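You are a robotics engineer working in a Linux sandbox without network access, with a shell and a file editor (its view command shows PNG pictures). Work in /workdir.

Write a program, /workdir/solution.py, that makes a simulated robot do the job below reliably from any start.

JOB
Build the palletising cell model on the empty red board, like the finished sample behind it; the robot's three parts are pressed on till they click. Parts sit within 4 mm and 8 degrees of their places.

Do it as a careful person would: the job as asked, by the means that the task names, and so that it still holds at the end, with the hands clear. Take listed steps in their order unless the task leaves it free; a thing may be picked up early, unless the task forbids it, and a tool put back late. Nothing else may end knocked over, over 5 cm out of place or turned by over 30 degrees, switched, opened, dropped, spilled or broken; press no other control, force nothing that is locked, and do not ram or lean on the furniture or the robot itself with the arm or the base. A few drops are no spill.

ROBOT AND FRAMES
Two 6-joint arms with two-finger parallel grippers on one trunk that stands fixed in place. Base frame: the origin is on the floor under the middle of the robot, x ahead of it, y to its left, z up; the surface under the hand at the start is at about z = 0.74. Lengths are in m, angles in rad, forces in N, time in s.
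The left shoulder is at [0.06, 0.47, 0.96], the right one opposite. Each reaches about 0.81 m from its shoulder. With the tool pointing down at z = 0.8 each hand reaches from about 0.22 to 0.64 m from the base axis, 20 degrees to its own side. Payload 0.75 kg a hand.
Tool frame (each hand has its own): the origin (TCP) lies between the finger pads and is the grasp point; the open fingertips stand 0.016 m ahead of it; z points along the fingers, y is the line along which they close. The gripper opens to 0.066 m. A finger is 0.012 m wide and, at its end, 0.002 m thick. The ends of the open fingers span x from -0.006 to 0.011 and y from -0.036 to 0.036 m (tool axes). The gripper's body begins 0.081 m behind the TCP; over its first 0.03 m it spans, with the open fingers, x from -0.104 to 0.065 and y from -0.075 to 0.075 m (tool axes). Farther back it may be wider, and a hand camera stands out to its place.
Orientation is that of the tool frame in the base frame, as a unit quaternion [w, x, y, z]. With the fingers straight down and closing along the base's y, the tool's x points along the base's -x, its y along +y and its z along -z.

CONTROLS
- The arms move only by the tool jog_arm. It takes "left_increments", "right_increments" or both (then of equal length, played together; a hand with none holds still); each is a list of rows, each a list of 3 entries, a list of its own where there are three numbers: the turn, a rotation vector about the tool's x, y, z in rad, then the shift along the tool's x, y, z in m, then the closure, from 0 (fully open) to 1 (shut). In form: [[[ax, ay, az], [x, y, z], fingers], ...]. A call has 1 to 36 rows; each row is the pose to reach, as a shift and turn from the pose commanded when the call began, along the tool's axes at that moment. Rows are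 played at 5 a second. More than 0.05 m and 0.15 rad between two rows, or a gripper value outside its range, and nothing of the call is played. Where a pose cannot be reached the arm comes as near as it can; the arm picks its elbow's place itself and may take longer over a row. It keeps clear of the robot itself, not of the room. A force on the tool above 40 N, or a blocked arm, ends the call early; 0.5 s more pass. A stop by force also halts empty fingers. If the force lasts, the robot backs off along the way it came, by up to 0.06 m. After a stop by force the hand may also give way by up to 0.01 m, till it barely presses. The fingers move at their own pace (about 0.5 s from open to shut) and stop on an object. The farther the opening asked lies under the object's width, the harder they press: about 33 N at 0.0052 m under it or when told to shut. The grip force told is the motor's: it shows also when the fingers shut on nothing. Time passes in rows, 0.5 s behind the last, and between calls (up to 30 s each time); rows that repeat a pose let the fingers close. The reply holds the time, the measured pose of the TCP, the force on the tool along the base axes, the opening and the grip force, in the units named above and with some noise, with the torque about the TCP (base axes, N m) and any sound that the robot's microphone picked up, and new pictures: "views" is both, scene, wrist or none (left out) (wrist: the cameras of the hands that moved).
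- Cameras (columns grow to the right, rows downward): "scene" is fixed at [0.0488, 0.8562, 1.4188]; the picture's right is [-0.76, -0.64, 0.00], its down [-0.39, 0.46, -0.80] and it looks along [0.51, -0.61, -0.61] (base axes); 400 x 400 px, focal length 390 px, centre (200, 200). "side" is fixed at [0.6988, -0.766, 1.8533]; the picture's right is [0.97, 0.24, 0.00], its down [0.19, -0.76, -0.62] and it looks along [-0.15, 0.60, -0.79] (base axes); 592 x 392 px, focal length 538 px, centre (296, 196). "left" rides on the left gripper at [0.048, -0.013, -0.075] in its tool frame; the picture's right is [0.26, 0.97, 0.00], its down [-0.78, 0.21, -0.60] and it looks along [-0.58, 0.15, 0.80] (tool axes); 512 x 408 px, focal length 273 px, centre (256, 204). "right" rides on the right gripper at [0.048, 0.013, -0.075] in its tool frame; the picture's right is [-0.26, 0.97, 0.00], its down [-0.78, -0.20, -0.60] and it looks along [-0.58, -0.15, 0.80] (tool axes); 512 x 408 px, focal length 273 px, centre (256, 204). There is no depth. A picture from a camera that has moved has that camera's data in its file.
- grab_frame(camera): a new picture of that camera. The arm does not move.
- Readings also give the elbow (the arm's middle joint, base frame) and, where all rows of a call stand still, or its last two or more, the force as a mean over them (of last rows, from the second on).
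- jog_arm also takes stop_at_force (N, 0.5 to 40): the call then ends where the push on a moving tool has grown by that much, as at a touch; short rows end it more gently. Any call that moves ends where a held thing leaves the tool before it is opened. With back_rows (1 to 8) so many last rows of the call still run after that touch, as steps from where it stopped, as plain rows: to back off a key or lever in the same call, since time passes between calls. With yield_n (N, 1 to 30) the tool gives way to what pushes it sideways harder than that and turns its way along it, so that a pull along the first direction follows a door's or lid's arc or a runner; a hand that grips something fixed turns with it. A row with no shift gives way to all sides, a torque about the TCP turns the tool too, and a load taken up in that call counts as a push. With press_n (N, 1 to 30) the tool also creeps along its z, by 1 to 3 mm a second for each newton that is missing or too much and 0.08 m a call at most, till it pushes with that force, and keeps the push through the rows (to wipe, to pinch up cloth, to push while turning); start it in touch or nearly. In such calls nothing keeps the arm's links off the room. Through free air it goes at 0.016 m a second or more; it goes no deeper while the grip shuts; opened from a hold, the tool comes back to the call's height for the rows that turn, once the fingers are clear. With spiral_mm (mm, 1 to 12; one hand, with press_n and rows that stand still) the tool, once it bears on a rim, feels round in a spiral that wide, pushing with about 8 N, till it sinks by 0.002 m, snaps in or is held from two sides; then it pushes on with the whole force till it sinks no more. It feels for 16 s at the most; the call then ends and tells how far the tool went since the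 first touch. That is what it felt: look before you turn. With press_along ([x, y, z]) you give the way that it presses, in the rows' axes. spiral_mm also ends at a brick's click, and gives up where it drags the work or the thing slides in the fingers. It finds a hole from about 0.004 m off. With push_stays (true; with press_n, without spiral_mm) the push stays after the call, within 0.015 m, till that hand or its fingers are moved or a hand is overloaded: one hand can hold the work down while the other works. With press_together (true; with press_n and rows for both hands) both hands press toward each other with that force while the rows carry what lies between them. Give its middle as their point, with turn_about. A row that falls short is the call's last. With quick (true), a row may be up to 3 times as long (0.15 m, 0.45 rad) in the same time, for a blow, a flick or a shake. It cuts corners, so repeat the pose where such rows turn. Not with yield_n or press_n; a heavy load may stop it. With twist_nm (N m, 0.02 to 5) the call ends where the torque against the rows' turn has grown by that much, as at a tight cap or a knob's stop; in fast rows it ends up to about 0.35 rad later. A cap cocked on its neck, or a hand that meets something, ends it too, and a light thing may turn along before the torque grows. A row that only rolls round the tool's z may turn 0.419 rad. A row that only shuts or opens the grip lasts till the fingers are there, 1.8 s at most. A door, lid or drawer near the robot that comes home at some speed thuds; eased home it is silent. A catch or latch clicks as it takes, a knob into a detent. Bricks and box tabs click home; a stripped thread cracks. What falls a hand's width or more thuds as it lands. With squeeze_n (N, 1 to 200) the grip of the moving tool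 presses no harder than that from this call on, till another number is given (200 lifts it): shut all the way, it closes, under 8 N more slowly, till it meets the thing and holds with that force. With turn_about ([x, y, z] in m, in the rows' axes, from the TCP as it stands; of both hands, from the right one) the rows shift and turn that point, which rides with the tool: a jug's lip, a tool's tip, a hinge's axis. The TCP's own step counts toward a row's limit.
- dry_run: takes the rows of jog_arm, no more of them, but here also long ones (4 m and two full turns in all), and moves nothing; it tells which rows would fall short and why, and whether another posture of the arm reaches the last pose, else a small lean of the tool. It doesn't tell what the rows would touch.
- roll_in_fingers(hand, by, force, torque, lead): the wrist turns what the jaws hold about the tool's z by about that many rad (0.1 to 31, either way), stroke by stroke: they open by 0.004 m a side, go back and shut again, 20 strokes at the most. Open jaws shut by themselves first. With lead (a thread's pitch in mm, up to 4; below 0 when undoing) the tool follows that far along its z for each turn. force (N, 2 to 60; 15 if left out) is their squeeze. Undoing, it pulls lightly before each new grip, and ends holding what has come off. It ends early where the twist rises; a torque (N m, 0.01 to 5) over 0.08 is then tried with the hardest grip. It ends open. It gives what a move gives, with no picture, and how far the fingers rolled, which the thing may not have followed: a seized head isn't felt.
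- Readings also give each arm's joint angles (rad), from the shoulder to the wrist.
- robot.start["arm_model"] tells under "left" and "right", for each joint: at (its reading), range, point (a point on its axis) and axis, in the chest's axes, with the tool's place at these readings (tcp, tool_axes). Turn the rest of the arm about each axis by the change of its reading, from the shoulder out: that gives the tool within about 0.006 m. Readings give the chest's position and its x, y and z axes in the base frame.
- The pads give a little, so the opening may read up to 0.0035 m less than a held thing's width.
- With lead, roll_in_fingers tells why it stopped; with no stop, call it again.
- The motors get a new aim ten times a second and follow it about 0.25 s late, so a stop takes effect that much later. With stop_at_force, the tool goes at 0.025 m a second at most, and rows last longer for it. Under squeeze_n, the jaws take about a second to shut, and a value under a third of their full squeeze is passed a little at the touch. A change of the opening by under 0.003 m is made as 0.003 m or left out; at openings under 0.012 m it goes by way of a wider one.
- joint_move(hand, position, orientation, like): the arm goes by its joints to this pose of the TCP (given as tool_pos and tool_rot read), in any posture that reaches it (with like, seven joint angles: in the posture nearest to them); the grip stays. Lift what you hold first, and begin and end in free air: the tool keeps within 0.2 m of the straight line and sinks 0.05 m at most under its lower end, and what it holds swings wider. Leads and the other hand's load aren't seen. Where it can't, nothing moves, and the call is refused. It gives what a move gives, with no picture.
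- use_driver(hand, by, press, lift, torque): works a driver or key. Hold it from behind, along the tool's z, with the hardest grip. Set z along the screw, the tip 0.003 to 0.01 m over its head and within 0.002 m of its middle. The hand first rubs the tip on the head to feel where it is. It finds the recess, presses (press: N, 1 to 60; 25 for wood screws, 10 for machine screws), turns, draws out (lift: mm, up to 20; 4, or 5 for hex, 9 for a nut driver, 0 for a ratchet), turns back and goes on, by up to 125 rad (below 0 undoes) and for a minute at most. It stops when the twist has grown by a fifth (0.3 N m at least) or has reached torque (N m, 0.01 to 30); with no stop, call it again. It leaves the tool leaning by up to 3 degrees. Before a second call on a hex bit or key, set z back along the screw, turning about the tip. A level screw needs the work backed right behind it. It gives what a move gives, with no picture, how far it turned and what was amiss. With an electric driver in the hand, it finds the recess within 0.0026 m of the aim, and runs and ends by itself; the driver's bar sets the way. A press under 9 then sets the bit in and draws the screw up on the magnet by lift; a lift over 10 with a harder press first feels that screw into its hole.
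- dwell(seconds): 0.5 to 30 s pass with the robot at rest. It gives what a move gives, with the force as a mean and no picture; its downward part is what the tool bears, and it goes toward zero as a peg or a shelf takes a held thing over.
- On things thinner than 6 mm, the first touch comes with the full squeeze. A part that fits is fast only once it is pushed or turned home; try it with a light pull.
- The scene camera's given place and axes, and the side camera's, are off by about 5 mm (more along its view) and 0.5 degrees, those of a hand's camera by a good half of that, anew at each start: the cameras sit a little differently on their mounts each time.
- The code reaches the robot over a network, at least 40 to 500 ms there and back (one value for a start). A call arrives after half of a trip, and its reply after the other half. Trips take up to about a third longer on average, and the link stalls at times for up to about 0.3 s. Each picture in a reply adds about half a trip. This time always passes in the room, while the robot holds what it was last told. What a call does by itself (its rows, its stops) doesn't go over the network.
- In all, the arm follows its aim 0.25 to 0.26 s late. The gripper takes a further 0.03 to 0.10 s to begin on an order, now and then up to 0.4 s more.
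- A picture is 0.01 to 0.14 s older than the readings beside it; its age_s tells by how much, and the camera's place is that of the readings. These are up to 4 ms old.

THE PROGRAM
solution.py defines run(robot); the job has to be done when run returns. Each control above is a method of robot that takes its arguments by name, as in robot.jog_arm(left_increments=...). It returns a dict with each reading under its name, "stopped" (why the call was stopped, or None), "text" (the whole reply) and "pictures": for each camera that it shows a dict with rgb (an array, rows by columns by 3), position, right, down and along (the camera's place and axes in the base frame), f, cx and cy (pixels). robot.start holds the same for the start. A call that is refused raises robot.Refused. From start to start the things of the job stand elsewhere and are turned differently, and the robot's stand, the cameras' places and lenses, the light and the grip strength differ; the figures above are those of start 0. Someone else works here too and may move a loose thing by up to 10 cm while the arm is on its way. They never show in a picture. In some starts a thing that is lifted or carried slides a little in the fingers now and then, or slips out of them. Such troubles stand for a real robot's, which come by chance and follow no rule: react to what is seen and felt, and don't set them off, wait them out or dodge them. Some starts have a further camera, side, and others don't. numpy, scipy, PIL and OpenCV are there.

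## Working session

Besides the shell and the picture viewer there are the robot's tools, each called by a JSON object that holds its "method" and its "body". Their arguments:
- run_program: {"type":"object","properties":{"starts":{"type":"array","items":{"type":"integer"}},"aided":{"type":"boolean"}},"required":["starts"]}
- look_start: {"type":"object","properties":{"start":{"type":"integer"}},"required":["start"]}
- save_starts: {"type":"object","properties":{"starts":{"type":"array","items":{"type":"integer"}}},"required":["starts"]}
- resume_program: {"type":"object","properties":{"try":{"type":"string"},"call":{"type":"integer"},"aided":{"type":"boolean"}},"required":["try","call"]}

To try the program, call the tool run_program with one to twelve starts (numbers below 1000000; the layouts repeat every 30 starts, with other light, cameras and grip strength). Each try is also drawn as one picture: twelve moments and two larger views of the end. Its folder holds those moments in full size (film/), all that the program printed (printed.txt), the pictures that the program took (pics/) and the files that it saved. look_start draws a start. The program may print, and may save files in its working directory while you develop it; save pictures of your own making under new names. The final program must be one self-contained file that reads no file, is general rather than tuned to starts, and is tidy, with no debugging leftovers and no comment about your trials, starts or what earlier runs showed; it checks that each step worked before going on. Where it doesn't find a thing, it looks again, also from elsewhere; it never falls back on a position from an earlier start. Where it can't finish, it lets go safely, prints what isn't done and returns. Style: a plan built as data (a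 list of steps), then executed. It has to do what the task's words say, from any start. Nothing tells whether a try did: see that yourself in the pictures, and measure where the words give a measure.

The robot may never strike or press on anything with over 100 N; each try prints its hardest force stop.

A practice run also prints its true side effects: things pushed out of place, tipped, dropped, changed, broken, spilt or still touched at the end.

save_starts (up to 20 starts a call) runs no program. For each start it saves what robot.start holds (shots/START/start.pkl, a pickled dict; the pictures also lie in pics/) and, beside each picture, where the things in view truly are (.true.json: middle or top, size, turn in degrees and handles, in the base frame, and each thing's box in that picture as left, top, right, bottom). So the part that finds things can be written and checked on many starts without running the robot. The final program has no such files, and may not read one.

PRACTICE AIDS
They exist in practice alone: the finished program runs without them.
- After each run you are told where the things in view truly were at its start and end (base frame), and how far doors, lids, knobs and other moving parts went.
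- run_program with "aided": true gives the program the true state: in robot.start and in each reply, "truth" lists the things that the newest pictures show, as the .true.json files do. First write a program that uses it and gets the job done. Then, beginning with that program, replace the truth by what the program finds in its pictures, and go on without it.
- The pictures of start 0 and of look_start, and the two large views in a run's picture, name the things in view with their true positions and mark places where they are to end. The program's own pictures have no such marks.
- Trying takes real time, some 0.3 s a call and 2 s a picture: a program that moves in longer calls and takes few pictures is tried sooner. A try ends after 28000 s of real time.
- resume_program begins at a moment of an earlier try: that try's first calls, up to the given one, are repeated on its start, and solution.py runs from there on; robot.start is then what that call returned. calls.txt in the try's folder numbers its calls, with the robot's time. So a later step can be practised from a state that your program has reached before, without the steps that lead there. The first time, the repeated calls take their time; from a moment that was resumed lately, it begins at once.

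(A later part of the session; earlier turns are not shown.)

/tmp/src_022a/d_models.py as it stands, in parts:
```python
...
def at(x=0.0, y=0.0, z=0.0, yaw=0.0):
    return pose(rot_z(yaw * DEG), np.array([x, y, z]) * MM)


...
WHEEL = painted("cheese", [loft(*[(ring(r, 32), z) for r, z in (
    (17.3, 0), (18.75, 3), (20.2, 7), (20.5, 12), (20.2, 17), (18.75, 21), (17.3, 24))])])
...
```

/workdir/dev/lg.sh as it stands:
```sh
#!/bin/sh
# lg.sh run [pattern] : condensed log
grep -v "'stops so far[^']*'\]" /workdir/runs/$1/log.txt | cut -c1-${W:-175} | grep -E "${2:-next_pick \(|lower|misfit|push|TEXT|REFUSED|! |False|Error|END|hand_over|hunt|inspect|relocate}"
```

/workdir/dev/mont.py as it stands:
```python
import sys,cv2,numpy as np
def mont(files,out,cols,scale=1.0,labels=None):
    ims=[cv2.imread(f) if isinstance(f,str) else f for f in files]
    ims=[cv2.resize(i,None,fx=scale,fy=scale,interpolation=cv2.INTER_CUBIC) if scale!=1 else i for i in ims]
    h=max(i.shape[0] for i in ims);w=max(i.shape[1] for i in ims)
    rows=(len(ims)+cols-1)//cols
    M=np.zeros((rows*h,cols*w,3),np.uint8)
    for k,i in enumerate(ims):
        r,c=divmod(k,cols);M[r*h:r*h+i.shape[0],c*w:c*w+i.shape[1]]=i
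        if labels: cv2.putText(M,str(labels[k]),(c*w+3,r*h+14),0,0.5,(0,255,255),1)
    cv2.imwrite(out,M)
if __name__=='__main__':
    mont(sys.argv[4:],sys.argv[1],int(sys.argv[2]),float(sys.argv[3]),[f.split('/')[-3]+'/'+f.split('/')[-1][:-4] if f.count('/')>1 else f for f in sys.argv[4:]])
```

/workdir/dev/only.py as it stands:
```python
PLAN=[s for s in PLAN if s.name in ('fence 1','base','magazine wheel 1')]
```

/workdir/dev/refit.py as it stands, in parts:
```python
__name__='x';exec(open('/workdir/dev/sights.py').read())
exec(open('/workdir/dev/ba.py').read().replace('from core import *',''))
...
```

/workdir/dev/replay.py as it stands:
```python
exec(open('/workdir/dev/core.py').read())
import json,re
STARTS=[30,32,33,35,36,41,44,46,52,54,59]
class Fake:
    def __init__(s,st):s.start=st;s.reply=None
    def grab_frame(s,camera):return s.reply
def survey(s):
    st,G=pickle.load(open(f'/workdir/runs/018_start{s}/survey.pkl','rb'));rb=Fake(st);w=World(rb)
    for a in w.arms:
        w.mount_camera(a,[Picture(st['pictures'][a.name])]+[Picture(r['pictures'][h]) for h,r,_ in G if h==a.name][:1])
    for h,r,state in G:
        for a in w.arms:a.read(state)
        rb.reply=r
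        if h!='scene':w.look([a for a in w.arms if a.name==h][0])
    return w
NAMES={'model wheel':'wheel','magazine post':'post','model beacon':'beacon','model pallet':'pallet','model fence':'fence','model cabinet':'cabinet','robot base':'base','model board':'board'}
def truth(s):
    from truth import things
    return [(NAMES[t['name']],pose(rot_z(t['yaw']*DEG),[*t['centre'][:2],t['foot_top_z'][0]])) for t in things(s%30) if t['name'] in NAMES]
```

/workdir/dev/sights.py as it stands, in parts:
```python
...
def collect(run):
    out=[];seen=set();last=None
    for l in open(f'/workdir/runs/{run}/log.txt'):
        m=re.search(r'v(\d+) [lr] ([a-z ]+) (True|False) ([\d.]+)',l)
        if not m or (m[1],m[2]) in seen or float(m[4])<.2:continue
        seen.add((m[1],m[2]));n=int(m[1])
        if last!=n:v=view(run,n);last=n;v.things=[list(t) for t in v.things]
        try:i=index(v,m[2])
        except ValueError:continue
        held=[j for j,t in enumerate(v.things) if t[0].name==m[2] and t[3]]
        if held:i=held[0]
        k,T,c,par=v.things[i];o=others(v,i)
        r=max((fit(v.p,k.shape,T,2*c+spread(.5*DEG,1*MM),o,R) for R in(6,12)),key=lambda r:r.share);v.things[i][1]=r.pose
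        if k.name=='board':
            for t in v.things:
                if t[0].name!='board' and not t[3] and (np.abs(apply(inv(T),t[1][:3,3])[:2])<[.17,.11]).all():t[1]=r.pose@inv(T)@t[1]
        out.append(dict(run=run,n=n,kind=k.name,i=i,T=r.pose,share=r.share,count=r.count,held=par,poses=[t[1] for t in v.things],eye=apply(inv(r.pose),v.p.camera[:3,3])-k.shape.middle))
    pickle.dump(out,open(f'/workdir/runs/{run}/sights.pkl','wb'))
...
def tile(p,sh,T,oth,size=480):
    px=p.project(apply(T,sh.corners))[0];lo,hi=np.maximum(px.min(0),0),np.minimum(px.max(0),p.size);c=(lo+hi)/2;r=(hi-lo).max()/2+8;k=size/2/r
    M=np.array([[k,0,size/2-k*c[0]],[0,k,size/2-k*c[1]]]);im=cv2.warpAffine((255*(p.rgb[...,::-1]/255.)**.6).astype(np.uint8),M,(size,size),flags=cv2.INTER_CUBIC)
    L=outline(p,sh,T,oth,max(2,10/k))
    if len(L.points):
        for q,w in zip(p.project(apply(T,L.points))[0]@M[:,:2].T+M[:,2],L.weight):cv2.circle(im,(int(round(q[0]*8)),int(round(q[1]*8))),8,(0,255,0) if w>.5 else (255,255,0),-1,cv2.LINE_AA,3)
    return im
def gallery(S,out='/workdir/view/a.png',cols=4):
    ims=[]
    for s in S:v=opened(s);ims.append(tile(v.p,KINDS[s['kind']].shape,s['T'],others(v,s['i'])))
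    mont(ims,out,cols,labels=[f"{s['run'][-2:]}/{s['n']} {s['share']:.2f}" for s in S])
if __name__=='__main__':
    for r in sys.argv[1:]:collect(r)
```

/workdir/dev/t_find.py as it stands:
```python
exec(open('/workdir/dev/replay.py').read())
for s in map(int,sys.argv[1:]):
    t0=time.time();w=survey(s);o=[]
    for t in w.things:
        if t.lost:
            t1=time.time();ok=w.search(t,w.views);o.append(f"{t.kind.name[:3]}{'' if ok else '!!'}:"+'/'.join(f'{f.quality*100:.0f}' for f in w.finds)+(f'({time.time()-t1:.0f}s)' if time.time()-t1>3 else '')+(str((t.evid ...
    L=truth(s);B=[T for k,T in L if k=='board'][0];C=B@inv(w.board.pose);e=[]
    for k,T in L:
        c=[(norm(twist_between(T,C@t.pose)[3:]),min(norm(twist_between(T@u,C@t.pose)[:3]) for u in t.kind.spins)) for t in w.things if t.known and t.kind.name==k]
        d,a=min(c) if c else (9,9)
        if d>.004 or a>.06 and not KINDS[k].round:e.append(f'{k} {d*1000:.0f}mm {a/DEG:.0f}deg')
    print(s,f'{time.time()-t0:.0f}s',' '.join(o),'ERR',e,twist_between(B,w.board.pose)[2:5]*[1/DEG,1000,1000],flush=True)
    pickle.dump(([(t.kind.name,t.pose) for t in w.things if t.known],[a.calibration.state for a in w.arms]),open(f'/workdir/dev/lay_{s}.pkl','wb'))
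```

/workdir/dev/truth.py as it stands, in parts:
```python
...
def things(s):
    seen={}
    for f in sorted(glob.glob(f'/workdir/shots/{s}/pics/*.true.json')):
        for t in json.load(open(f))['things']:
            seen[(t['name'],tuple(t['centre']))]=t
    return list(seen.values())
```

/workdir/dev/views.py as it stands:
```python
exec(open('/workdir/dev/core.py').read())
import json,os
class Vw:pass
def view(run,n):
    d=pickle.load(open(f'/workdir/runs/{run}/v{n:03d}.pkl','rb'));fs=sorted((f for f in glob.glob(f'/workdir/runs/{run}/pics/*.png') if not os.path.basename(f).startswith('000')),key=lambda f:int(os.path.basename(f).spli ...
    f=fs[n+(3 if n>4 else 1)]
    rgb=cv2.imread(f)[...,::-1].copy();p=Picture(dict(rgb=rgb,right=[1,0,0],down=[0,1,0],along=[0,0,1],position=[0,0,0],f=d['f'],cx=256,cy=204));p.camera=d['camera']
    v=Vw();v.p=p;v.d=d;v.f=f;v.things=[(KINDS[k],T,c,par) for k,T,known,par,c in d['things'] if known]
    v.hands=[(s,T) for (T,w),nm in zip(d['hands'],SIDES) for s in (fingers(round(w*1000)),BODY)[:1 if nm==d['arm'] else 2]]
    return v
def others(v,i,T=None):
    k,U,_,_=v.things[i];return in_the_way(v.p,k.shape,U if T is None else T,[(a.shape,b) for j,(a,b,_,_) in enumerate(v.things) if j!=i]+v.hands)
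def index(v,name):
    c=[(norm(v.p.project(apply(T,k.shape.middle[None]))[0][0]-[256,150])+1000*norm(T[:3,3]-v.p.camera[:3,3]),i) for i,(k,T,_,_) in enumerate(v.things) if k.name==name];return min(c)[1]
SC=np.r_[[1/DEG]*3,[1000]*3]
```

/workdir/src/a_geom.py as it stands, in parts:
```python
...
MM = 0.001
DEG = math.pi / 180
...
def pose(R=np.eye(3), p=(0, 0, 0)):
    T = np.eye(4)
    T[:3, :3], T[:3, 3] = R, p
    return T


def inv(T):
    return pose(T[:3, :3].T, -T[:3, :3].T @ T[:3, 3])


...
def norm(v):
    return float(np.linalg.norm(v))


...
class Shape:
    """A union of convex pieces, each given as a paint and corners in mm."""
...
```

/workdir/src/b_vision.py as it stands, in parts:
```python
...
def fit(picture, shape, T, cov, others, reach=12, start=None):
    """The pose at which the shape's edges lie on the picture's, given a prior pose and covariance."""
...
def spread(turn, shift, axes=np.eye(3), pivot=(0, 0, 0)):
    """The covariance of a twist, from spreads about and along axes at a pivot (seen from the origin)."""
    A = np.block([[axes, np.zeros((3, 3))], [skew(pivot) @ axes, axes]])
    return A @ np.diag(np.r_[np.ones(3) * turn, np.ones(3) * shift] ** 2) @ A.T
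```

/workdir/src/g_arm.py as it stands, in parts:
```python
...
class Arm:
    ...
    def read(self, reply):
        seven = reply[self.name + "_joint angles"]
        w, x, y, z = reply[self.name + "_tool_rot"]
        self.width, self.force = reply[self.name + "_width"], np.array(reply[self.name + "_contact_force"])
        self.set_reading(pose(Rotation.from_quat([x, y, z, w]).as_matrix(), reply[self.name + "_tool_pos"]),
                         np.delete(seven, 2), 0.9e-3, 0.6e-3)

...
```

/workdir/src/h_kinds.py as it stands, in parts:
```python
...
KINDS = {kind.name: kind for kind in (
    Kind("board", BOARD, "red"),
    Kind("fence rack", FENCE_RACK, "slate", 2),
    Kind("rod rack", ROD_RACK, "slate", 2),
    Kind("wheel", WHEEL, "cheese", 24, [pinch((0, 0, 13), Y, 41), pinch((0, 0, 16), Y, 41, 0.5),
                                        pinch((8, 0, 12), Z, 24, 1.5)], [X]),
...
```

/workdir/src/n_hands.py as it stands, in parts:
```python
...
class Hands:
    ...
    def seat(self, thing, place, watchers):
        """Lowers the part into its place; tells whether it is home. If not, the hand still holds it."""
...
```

{"method": "run_program", "body": {"starts": [44,59]}}

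```text
start 44: the program ran to its end; ended at 485 s after 203 calls; force stops 0; side effects: none; picture: runs/022_start44/film.png
truly, at the start (base frame, m): model board middle [0.573, 0.085, 0.755], turned -91.0 degrees; magazine post middle [0.632, 0.471, 0.798], turned -92.0 degrees; model fence middle [0.689, -0.188, 0.789], turned -16.0 degrees; magazine post middle [0.63, 0.423, 0.798], turned -92.0 degrees; model fence middle [0.676, -0.236, 0.789], turned -16.0 degrees; magazine post middle [0.629, 0.375, 0.798], turned -92.0 degrees; model fence middle [0.662, -0.284, 0.789], turned -16.0 degrees; model beacon middle [0.627, 0.327, 0.798], turned -92.0 degrees; model pallet middle [0.527, -0.157, 0.748], turned -92.0 degrees; model cabinet middle [0.403, 0.326, 0.783], turned -52.0 degrees; model wheel middle [0.38, 0.446, 0.752], turned 118.0 degrees; model wheel middle [0.715, 0.318, 0.752], turned -175.0 degrees; model wheel middle [0.381, 0.253, 0.752], turned 92.0 degrees; model wheel middle [0.618, 0.595, 0.752], turned 98.0 degrees; model wheel middle [0.49, 0.552, 0.752], turned 170.0 degrees; robot base middle [0.502, -0.243, 0.763], turned 91.0 degrees
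truly, at the end (base frame, m): model board middle [0.573, 0.085, 0.755], turned -91.0 degrees; magazine post middle [0.632, 0.471, 0.798], turned -92.0 degrees; model fence middle [0.666, 0.123, 0.797], turned 89.0 degrees; magazine post middle [0.63, 0.423, 0.798], turned -92.0 degrees; model fence middle [0.676, -0.236, 0.789], turned -16.0 degrees; magazine post middle [0.629, 0.375, 0.798], turned -92.0 degrees; model fence middle [0.662, -0.284, 0.789], turned -16.0 degrees; model beacon middle [0.627, 0.327, 0.798], turned -92.0 degrees; model pallet middle [0.527, -0.157, 0.748], turned -92.0 degrees; model cabinet middle [0.403, 0.326, 0.783], turned -52.0 degrees; model wheel middle [0.38, 0.446, 0.752], turned 118.0 degrees; model wheel middle [0.715, 0.318, 0.752], turned -175.0 degrees; model wheel middle [0.381, 0.253, 0.752], turned 92.0 degrees; model wheel middle [0.618, 0.595, 0.752], turned 98.0 degrees; model wheel middle [0.531, 0.201, 0.782], turned 121.0 degrees; robot base middle [0.538, 0.097, 0.78], turned -91.0 degrees
The model is built.

start 59: the program ran to its end; ended at 338 s after 130 calls; force stops 0; side effects: none; picture: runs/022_start59/film.png
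truly, at the start (base frame, m): model board middle [0.526, 0.083, 0.755], turned -93.0 degrees; magazine post middle [0.561, 0.462, 0.798], turned -88.0 degrees; model fence middle [0.589, -0.138, 0.789], turned 0.0 degrees; magazine post middle [0.562, 0.414, 0.798], turned -88.0 degrees; model fence middle [0.589, -0.188, 0.789], turned 0.0 degrees; magazine post middle [0.564, 0.366, 0.798], turned -88.0 degrees; model fence middle [0.59, -0.238, 0.789], turned 0.0 degrees; model beacon middle [0.566, 0.318, 0.798], turned -88.0 degrees; model pallet middle [0.455, -0.189, 0.748], turned -44.0 degrees; model cabinet middle [0.424, 0.381, 0.783], turned 70.0 degrees; model wheel middle [0.689, 0.577, 0.752], turned -46.0 degrees; model wheel middle [0.409, 0.305, 0.752], turned 63.0 degrees; model wheel middle [0.34, 0.14, 0.752], turned 15.0 degrees; model wheel middle [0.495, 0.603, 0.752], turned 29.0 degrees; model wheel middle [0.746, 0.398, 0.752], turned -160.0 degrees; robot base middle [0.694, -0.195, 0.763], turned 148.0 degrees
truly, at the end (base frame, m): model board middle [0.526, 0.083, 0.755], turned -93.0 degrees; magazine post middle [0.561, 0.462, 0.798], turned -88.0 degrees; model fence middle [0.62, 0.118, 0.797], turned 87.0 degrees; magazine post middle [0.562, 0.414, 0.798], turned -88.0 degrees; model fence middle [0.589, -0.188, 0.789], turned 1.0 degrees; magazine post middle [0.564, 0.366, 0.798], turned -88.0 degrees; model fence middle [0.589, -0.238, 0.789], turned 1.0 degrees; model beacon middle [0.566, 0.318, 0.798], turned -88.0 degrees; model pallet middle [0.455, -0.189, 0.748], turned -44.0 degrees; model cabinet middle [0.424, 0.381, 0.783], turned 70.0 degrees; model wheel middle [0.689, 0.577, 0.752], turned -46.0 degrees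; model wheel middle [0.409, 0.305, 0.752], turned 63.0 degrees; model wheel middle [0.488, 0.201, 0.782], turned 28.0 degrees; model wheel middle [0.495, 0.603, 0.752], turned 29.0 degrees; model wheel middle [0.746, 0.398, 0.752], turned -160.0 degrees; robot base middle [0.694, -0.195, 0.763], turned 148.0 degrees
Not done: base
```

```bash
cd /workdir; for s in 44 59; do echo == $s; W=190 sh dev/lg.sh 022_start$s "next_pick \(|lower|holds|take w|TEXT|REFUSED|! |False|Error|END|hand_over|hunt|inspect|relocate|audit|search" | sed -E 's/  +/ /g' | tail -n +10; done
```

```text
== 44
[24 54s c18 w54] search forearm True [0.7] forearm@[375.4 -69.2 755.6] 8
[24 54s c18 w55] search upper arm True [0.81] upper arm@[ 566.5 -423.4 758.7] 8
[24 54s c20 w56] search cabinet True [0.06, 0.83] cabinet@[411.5 313.9 783. ] 8
[24 54s c20 w57] search pallet True [0.82] pallet@[ 508.9 -178.6 748. ] 8
[24 54s c21 w58] search base True [0.72] base@[ 480.9 -263.8 763.6] 8
[24 54s c21 w58] > hunt
[24 54s c22 w58] < next_pick ('magazine wheel 1', 'wheel@[510.3 532.1 752.1]', np.float64(0.0), 'Put')
[33 91s c22 w81] take width 39.4 pad off [-0.7 -0.2 0.2] tilt 0
[51 127s c24 w118] lower wheel sunk -1.9/0 doubt 0.62 from [0.2 0.4 5. ] to [0.4 0.2 1.9] turn [ 0.1 -0. 0. ] tilt 0
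[54 130s c24 w121] holds wheel True [ 0.2 0.4 -1.6 0.4 0.2 1.9]
[59 139s c25 w126] holds wheel True [-0. 0.5 -1.7 0.7 0.1 1.9]
[59 139s c25 w126] < next_pick ('base', 'base@[ 480.4 -263.9 763.6]', np.float64(2.3), 'Put')
[69 161s c26 w139] take width 39.4 pad off [-0.2 -0.8 0.3] tilt 0
[89 206s c28 w180] lower base sunk -2.1/0 doubt 2.80 from [0. 1.6 3.2] to [1.1 0.8 2.1] turn [ 0.3 0. -0.2] tilt 1
[95 216s c28 w186] < next_pick ('base', 'base@[330.6 0.4 765.9]', np.float64(0.2), 'Put')
[107 248s c30 w205] take width 39.7 pad off [-0.1 0.1 -0.3] tilt 10
[122 285s c32 w242] lower base sunk 8.7/10 doubt 0.24 from [-0.1 0.4 15. ] to [ 0.4 -0.6 1.3] turn [ 0.2 -0.2 0.1] tilt 10
[125 290s c32 w248] TEXT jog_arm ['heard: snap']
[131 301s c33 w256] < next_pick ('fence 1', 'fence@[ 671.7 -216.1 788.8]', np.float64(8.2), 'Pass')
[142 331s c34 w275] take width 8.1 pad off [-1.4 0.1 0.7] tilt 61
[144 336s c34 w280] > hand_over fence@[ 672.4 -217.6 822.2] pass at [440. -80. 900.] to left pad[-35.6 -10.3 53.2] z[ 0. 0.6 -0.8] w7 c2.5
[161 379s c38 w314] take width 5.6 pad off [0.6 0.1 0.5] tilt 49
[184 438s c40 w351] lower fence sunk 10.0/10 doubt 0.75 from [ 1. -0.5 16.3] to [1. 1.3 0. ] turn [-0.1 -0.3 0.2] tilt 40
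[188 441s c41 w357] holds fence True [-0.5 0.7 0.3 -0.2 -0.3 -0.8]
[192 451s c41 w360] > audit
[198 468s c43 w369] holds wheel True [ 0.2 0.4 42.9 1.2 0.6 1.7]
[200 472s c44 w373] holds fence True [-0.2 -0.1 -0.1 -0. -0.2 -0.1]
[203 485s c44 w379] END
== 59
[26 61s c25 w66] search forearm True [0.16, 0.68] forearm@[ 497.9 -383.9 756.2] 8
[26 61s c26 w68] search upper arm True [0.07, 0.8] upper arm@[ 324.5 -212.3 758.2] 8
[26 61s c27 w69] search cabinet True [0.9] cabinet@[422.9 393.2 783. ] 8
[26 61s c28 w69] search pallet True [0.83] pallet@[ 453.4 -178.6 748. ] 8
[26 61s c29 w70] search base True [0.71] base@[ 694.5 -184.3 763.4] 8
[26 61s c29 w70] > hunt
[26 61s c30 w71] < next_pick ('magazine wheel 1', 'wheel@[340. 151.2 752.1]', np.float64(0.0), 'Put')
[36 110s c31 w99] take width 39.3 pad off [ 0.3 -0.4 0.4] tilt 0
[50 139s c32 w125] lower wheel sunk -2.0/0 doubt 0.68 from [ 1.4 -1. 5.6] to [-0. 0.2 2. ] turn [-0.2 -0.3 -0.1] tilt 0
[53 143s c33 w129] holds wheel True [ 0.2 0.3 0.3 -0.3 0.5 2. ]
[58 152s c34 w135] holds wheel True [-0.1 0.4 0.7 -0.1 0.5 2. ]
[58 152s c34 w135] < next_pick ('fence 1', 'fence@[ 589. -126. 788.8]', np.float64(5.7), 'Pass')
[69 181s c35 w152] take width 7.8 pad off [ 0.5 -0.3 -0.4] tilt 30
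[71 186s c36 w157] > hand_over fence@[ 589.1 -125.9 828.5] pass at [440. -80. 900.] to left pad[-34. 0. 75.] z[ 0.8 0. -0.6] w9 c0.2
[86 222s c38 w191] take width 8.1 pad off [ 0.2 -0. 0.5] tilt 35
[109 286s c41 w256] lower fence sunk 9.4/10 doubt 0.85 from [-0.6 1.2 16.7] to [-0.3 -0.5 0.6] turn [ 0. 0.1 -0.2] tilt 51
[113 289s c43 w265] holds fence True [-0.1 0.5 0. -0.2 0.1 -0.2]
[117 301s c43 w270] > audit
[123 320s c44 w282] holds wheel True [ 0.1 0.3 90.7 0.3 0.9 1.8]
[123 320s c44 w282] holds fence True [-0.1 0.1 -0. 0.1 0.1 -0. ]
[123 320s c44 w282] > hunt
[123 320s c44 w282] > audit
[126 325s c45 w285] holds wheel True [ 0. 0.2 90.9 0.3 1.1 1.8]
[126 325s c45 w285] holds fence True [-0.4 0. -0.1 0.1 0.2 -0.1]
[126 325s c45 w285] > hunt
[126 325s c45 w285] > audit
[128 328s c46 w288] holds wheel True [-0. 0.2 91.2 0.2 1.2 1.9]
[128 328s c46 w288] holds fence True [-0.5 -0.1 -0.2 0.2 0.1 -0.1]
[128 328s c46 w288] > hunt
[130 337s c46 w291] END
```

```bash
cd /workdir && export OMP_NUM_THREADS=1 OPENBLAS_NUM_THREADS=1 && cat > /tmp/c.py <<'E'
exec(open('/workdir/dev/sights.py').read().replace("if __name__","if 0 and __name__"))
ims=[]
for run in ('022_start44','022_start59'):
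    L=open(f'/workdir/runs/{run}/log.txt').read();i=L.index('lower wheel')
    for n in sorted({int(x) for x in re.findall(r'v(\d+) . wheel True',L[i:])})[:6]:
        v=view(run,n);b=index(v,'board');k,B,c,_=v.things[b]
        w=min((j for j,t in enumerate(v.things) if t[0].name=='wheel'),key=lambda j:norm(v.things[j][1][:3,3]-(B@PLAN[0].seat)[:3,3]))
        mb=fit(v.p,k.shape,B,spread(1*DEG,3*MM),others(v,b),6);W=v.things[w][1]
        mw=fit(v.p,KINDS['wheel'].shape,mb.pose@inv(B)@W,spread(.2*DEG,[.5*MM,.5*MM,3*MM]),others(v,w),6)
        print(run,n,round(mb.share,2),round(mb.count),round(mw.share,2),(inv(mb.pose@PLAN[0].seat)@mw.pose)[:3,3]*1000,'eye',(v.p.camera-W)[:3,3]*1000)
        if len(ims)<8:ims.append(tile(v.p,KINDS['wheel'].shape,mb.pose@PLAN[0].seat@at(*(inv(mb.pose@PLAN[0].seat)@mw.pose)[:2,3]*1000),others(v,w),440))
mont(ims,'/workdir/view/a.png',4)
E
python /tmp/c.py; /usr/bin/time -f %MkB python dev/t_find.py 59 | tail -c 100; /usr/bin/time -f %MkB python dev/t_plan.py 59; free -m
```

```text
022_start44 13 0.84 543 0.92 [-0.19  0.44  1.89] eye [-47.92  13.48  97.27]
022_start44 14 0.86 682 0.96 [-0.21  0.61  2.3 ] eye [-47.56  14.06 154.29]
022_start44 34 0.8 909 0.9 [-0.83  1.2   1.73] eye [ 47.74  81.21 128.41]
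022_start59 13 0.8 535 0.9 [-0.51 -0.25  2.14] eye [-44.    14.09  94.07]
022_start59 14 0.85 661 0.92 [-0.49 -0.17  2.25] eye [-43.62  14.69 141.53]
022_start59 25 0.74 1069 0.9 [-1.16  0.23  1.74] eye [ 17.41  95.88 118.42]
022_start59 26 0.74 1116 0.91 [-1.31  0.17  1.93] eye [ 18.    95.03 129.03]
022_start59 27 0.75 1111 0.93 [-1.32  0.19  1.99] eye [ 17.63  94.74 128.9 ]
               total        used        free      shared  buff/cache   available
Mem:            3984         347        3523          13         340        3637
Swap:              0           0           0bash: /usr/bin/time: No such file or directory
bash: /usr/bin/time: No such file or directory
```

View /workdir/view/a.png

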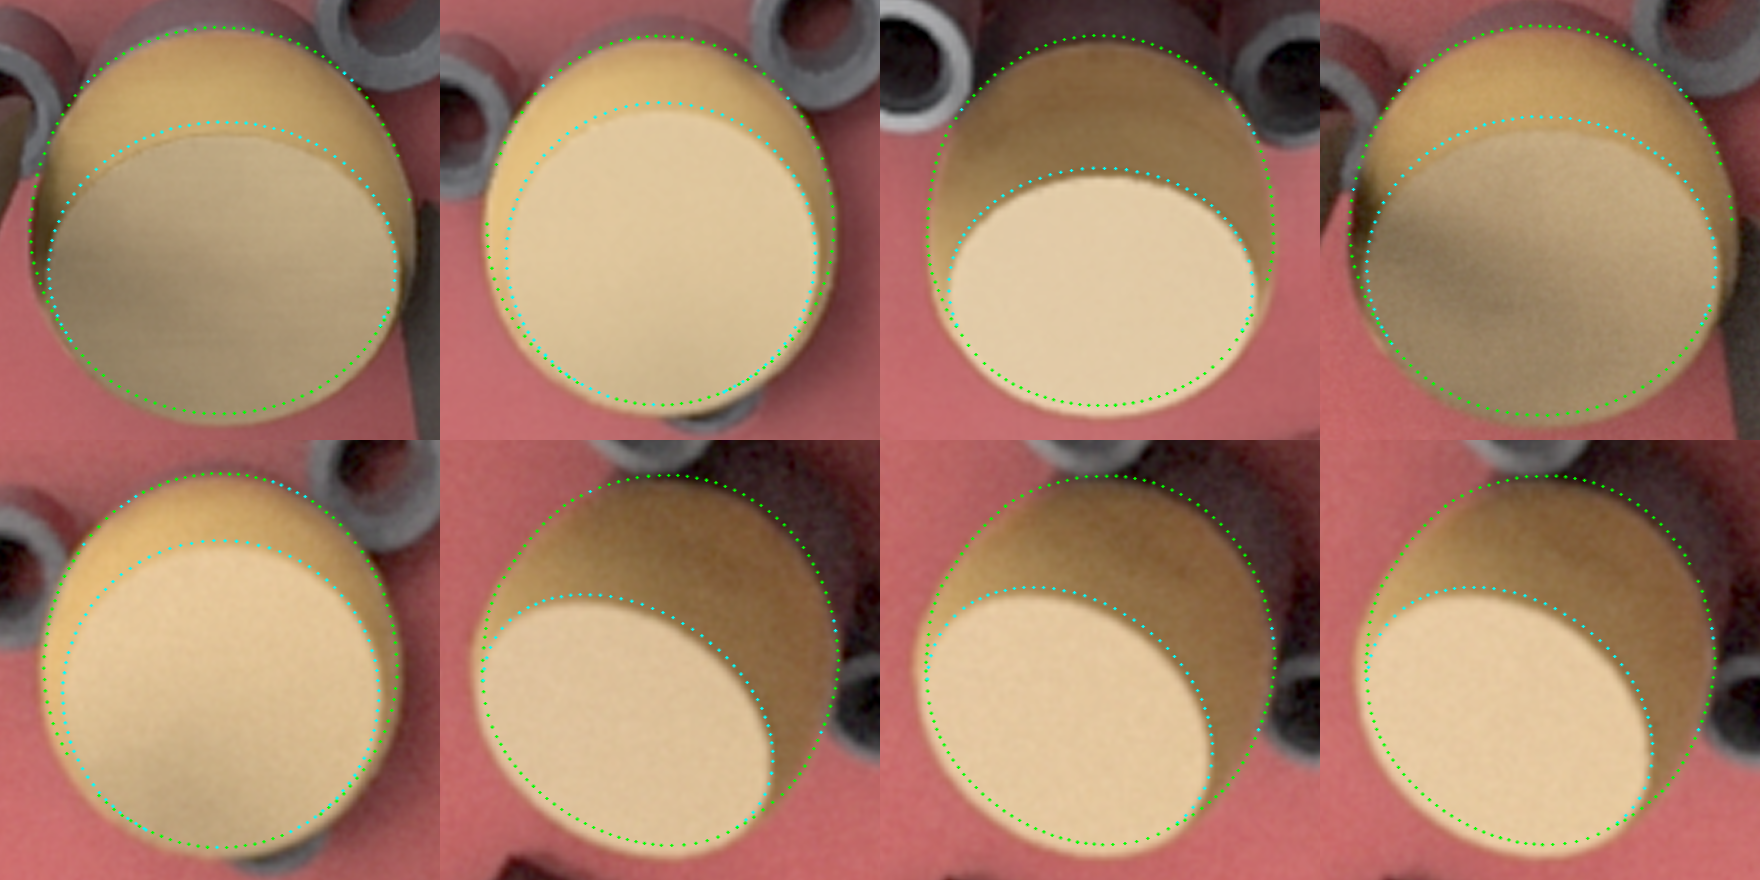

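```bash
cd /workdir && export OMP_NUM_THREADS=1 OPENBLAS_NUM_THREADS=1 && cat > /tmp/c.py <<'E'
exec(open('/workdir/dev/sights.py').read().replace("if __name__","if 0 and __name__"))
V=[]
for run,ns in (('022_start44',(13,14,34)),('022_start59',(13,14,25))):
    for n in ns:
        v=view(run,n);b=index(v,'board');k,B,c,_=v.things[b]
        w=min((j for j,t in enumerate(v.things) if t[0].name=='wheel'),key=lambda j:norm(v.things[j][1][:3,3]-(B@PLAN[0].seat)[:3,3]))
        mb=fit(v.p,k.shape,B,spread(1*DEG,3*MM),others(v,b),6);V.append((v,mb.pose,mb.pose@inv(B)@v.things[w][1],others(v,w)))
for s,h in((1,24),(1.01,24),(1.02,24),(1.03,24),(1,25),(1.01,24.5),(1.02,24.5),(1.02,23.5)):
    sh=Shape([(p,c*[s,s,h/24]) for p,c in WHEEL]);o=[];S_=[]
    for v,B,W,oth in V:
        m=fit(v.p,sh,W,spread(.2*DEG,3*MM),oth,6);o.append((inv(B@PLAN[0].seat)@m.pose)[:3,3]*1000);S_.append(m.share)
    o=np.array(o);print(s,h,np.mean(S_).round(3),'z',o[:,2],'xy spread',o[:3,:2].std(0),o[3:,:2].std(0))
E
python /tmp/c.py; cat > /tmp/m.py <<'E'
import sys,resource
f=sys.argv.pop(1);exec(open(f).read());print('MB',resource.getrusage(0).ru_maxrss/1024)
E
python /tmp/m.py dev/t_find.py 59 | tail -n1;python /tmp/m.py dev/t_plan.py 59 | tail -n1; python /tmp/m.py dev/core.py
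```

```text
1 24 0.917 z [1.89 2.28 1.85 2.14 2.24 1.82] xy spread [0.34 0.35] [0.35 0.22]
1.01 24 0.915 z [1.19 1.04 0.98 1.47 1.08 1.04] xy spread [0.08 0.08] [0.05 0.05]
1.02 24 0.914 z [ 0.49 -0.22  0.1   0.79 -0.18  0.24] xy spread [0.18 0.39] [0.25 0.26]
1.03 24 0.908 z [-0.21 -1.48 -0.7   0.12 -1.34 -0.74] xy spread [0.41 0.74] [0.68 0.51]
1 25 0.918 z [0.71 1.22 0.25 1.01 1.2  0.22] xy spread [0.04 0.1 ] [0.05 0.11]
1.01 24.5 0.92 z [0.6  0.49 0.2  0.9  0.57 0.22] xy spread [0.05 0.15] [0.16 0.08]
1.02 24.5 0.914 z [-0.09 -0.77 -0.71  0.23 -0.58 -0.47] xy spread [0.33 0.51] [0.39 0.31]
1.02 23.5 0.903 z [1.07 0.29 1.03 1.35 0.32 1.09] xy spread [0.03 0.25] [0.03 0.21]
MB 277.89453125
MB 204.7421875
MB 95.15625
```

```bash
cd /workdir; wc -l src/*.py; ls dev runs | head -100; df -h . | tail -1; free -m
```

```text
   239 src/a_geom.py
   177 src/b_vision.py
   125 src/c_search.py
    90 src/d_models.py
   119 src/e_kinematics.py
   162 src/f_belief.py
   173 src/g_arm.py
   134 src/h_kinds.py
   135 src/i_room.py
   164 src/j_routes.py
   273 src/k_world.py
   139 src/l_mover.py
   133 src/m_scout.py
   250 src/n_hands.py
   193 src/o_builder.py
    11 src/p_run.py
  2517 total
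dev:
ana_band.py
ba.py
board.pkl
board2.pkl
board3.pkl
cal1.pkl
cal1.py
cal2.py
cal3.py
cams.pkl
core.py
ed.py
exp1.py
exp2.py
exp3.py
exp4.py
exp5.py
exp6.py
exp7.py
exp8.py
exp9.py
explib.py
fit_base.py
fit_board.py
fit_board2.py
fit_board4.py
fit_finger.py
fit_fore.py
fit_fore2.py
fit_rest.py
fit_sample.py
fit_upper.py
fore.pkl
fore2.pkl
kin.py
lab.py
lay_30.pkl
lay_32.pkl
lay_33.pkl
lay_35.pkl
lay_36.pkl
lay_41.pkl
lay_44.pkl
lay_46.pkl
lay_52.pkl
lay_54.pkl
lay_59.pkl
lg.sh
logs.py
ls_true.py
mk.sh
mont.py
only.py
ortho.py
parts0.py
refit.py
replay.py
sheet.py
sights.py
stats.py
t_find.py
t_gamma.py
t_paint.py
t_plan.py
truth.py
upper.pkl
views.py

runs:
003_start0
004_start28
005_start0
006_start0
007_start0
008_start0
009_start0
010_start0
011_start1
011_start12
011_start20
011_start4
012_start1
013_start1
014_start2
015_start2
016_start1
016_start12
017_start2
018_start30
018_start32
018_start33
018_start35
018_start36
018_start41
018_start43
018_start44
018_start46
018_start52
018_start54
/dev/vda        252G  2.9G   79G   4% /
               total        used        free      shared  buff/cache   available
Mem:            3984         329        3532          13         349        3655
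Swap:              0           0           0
```

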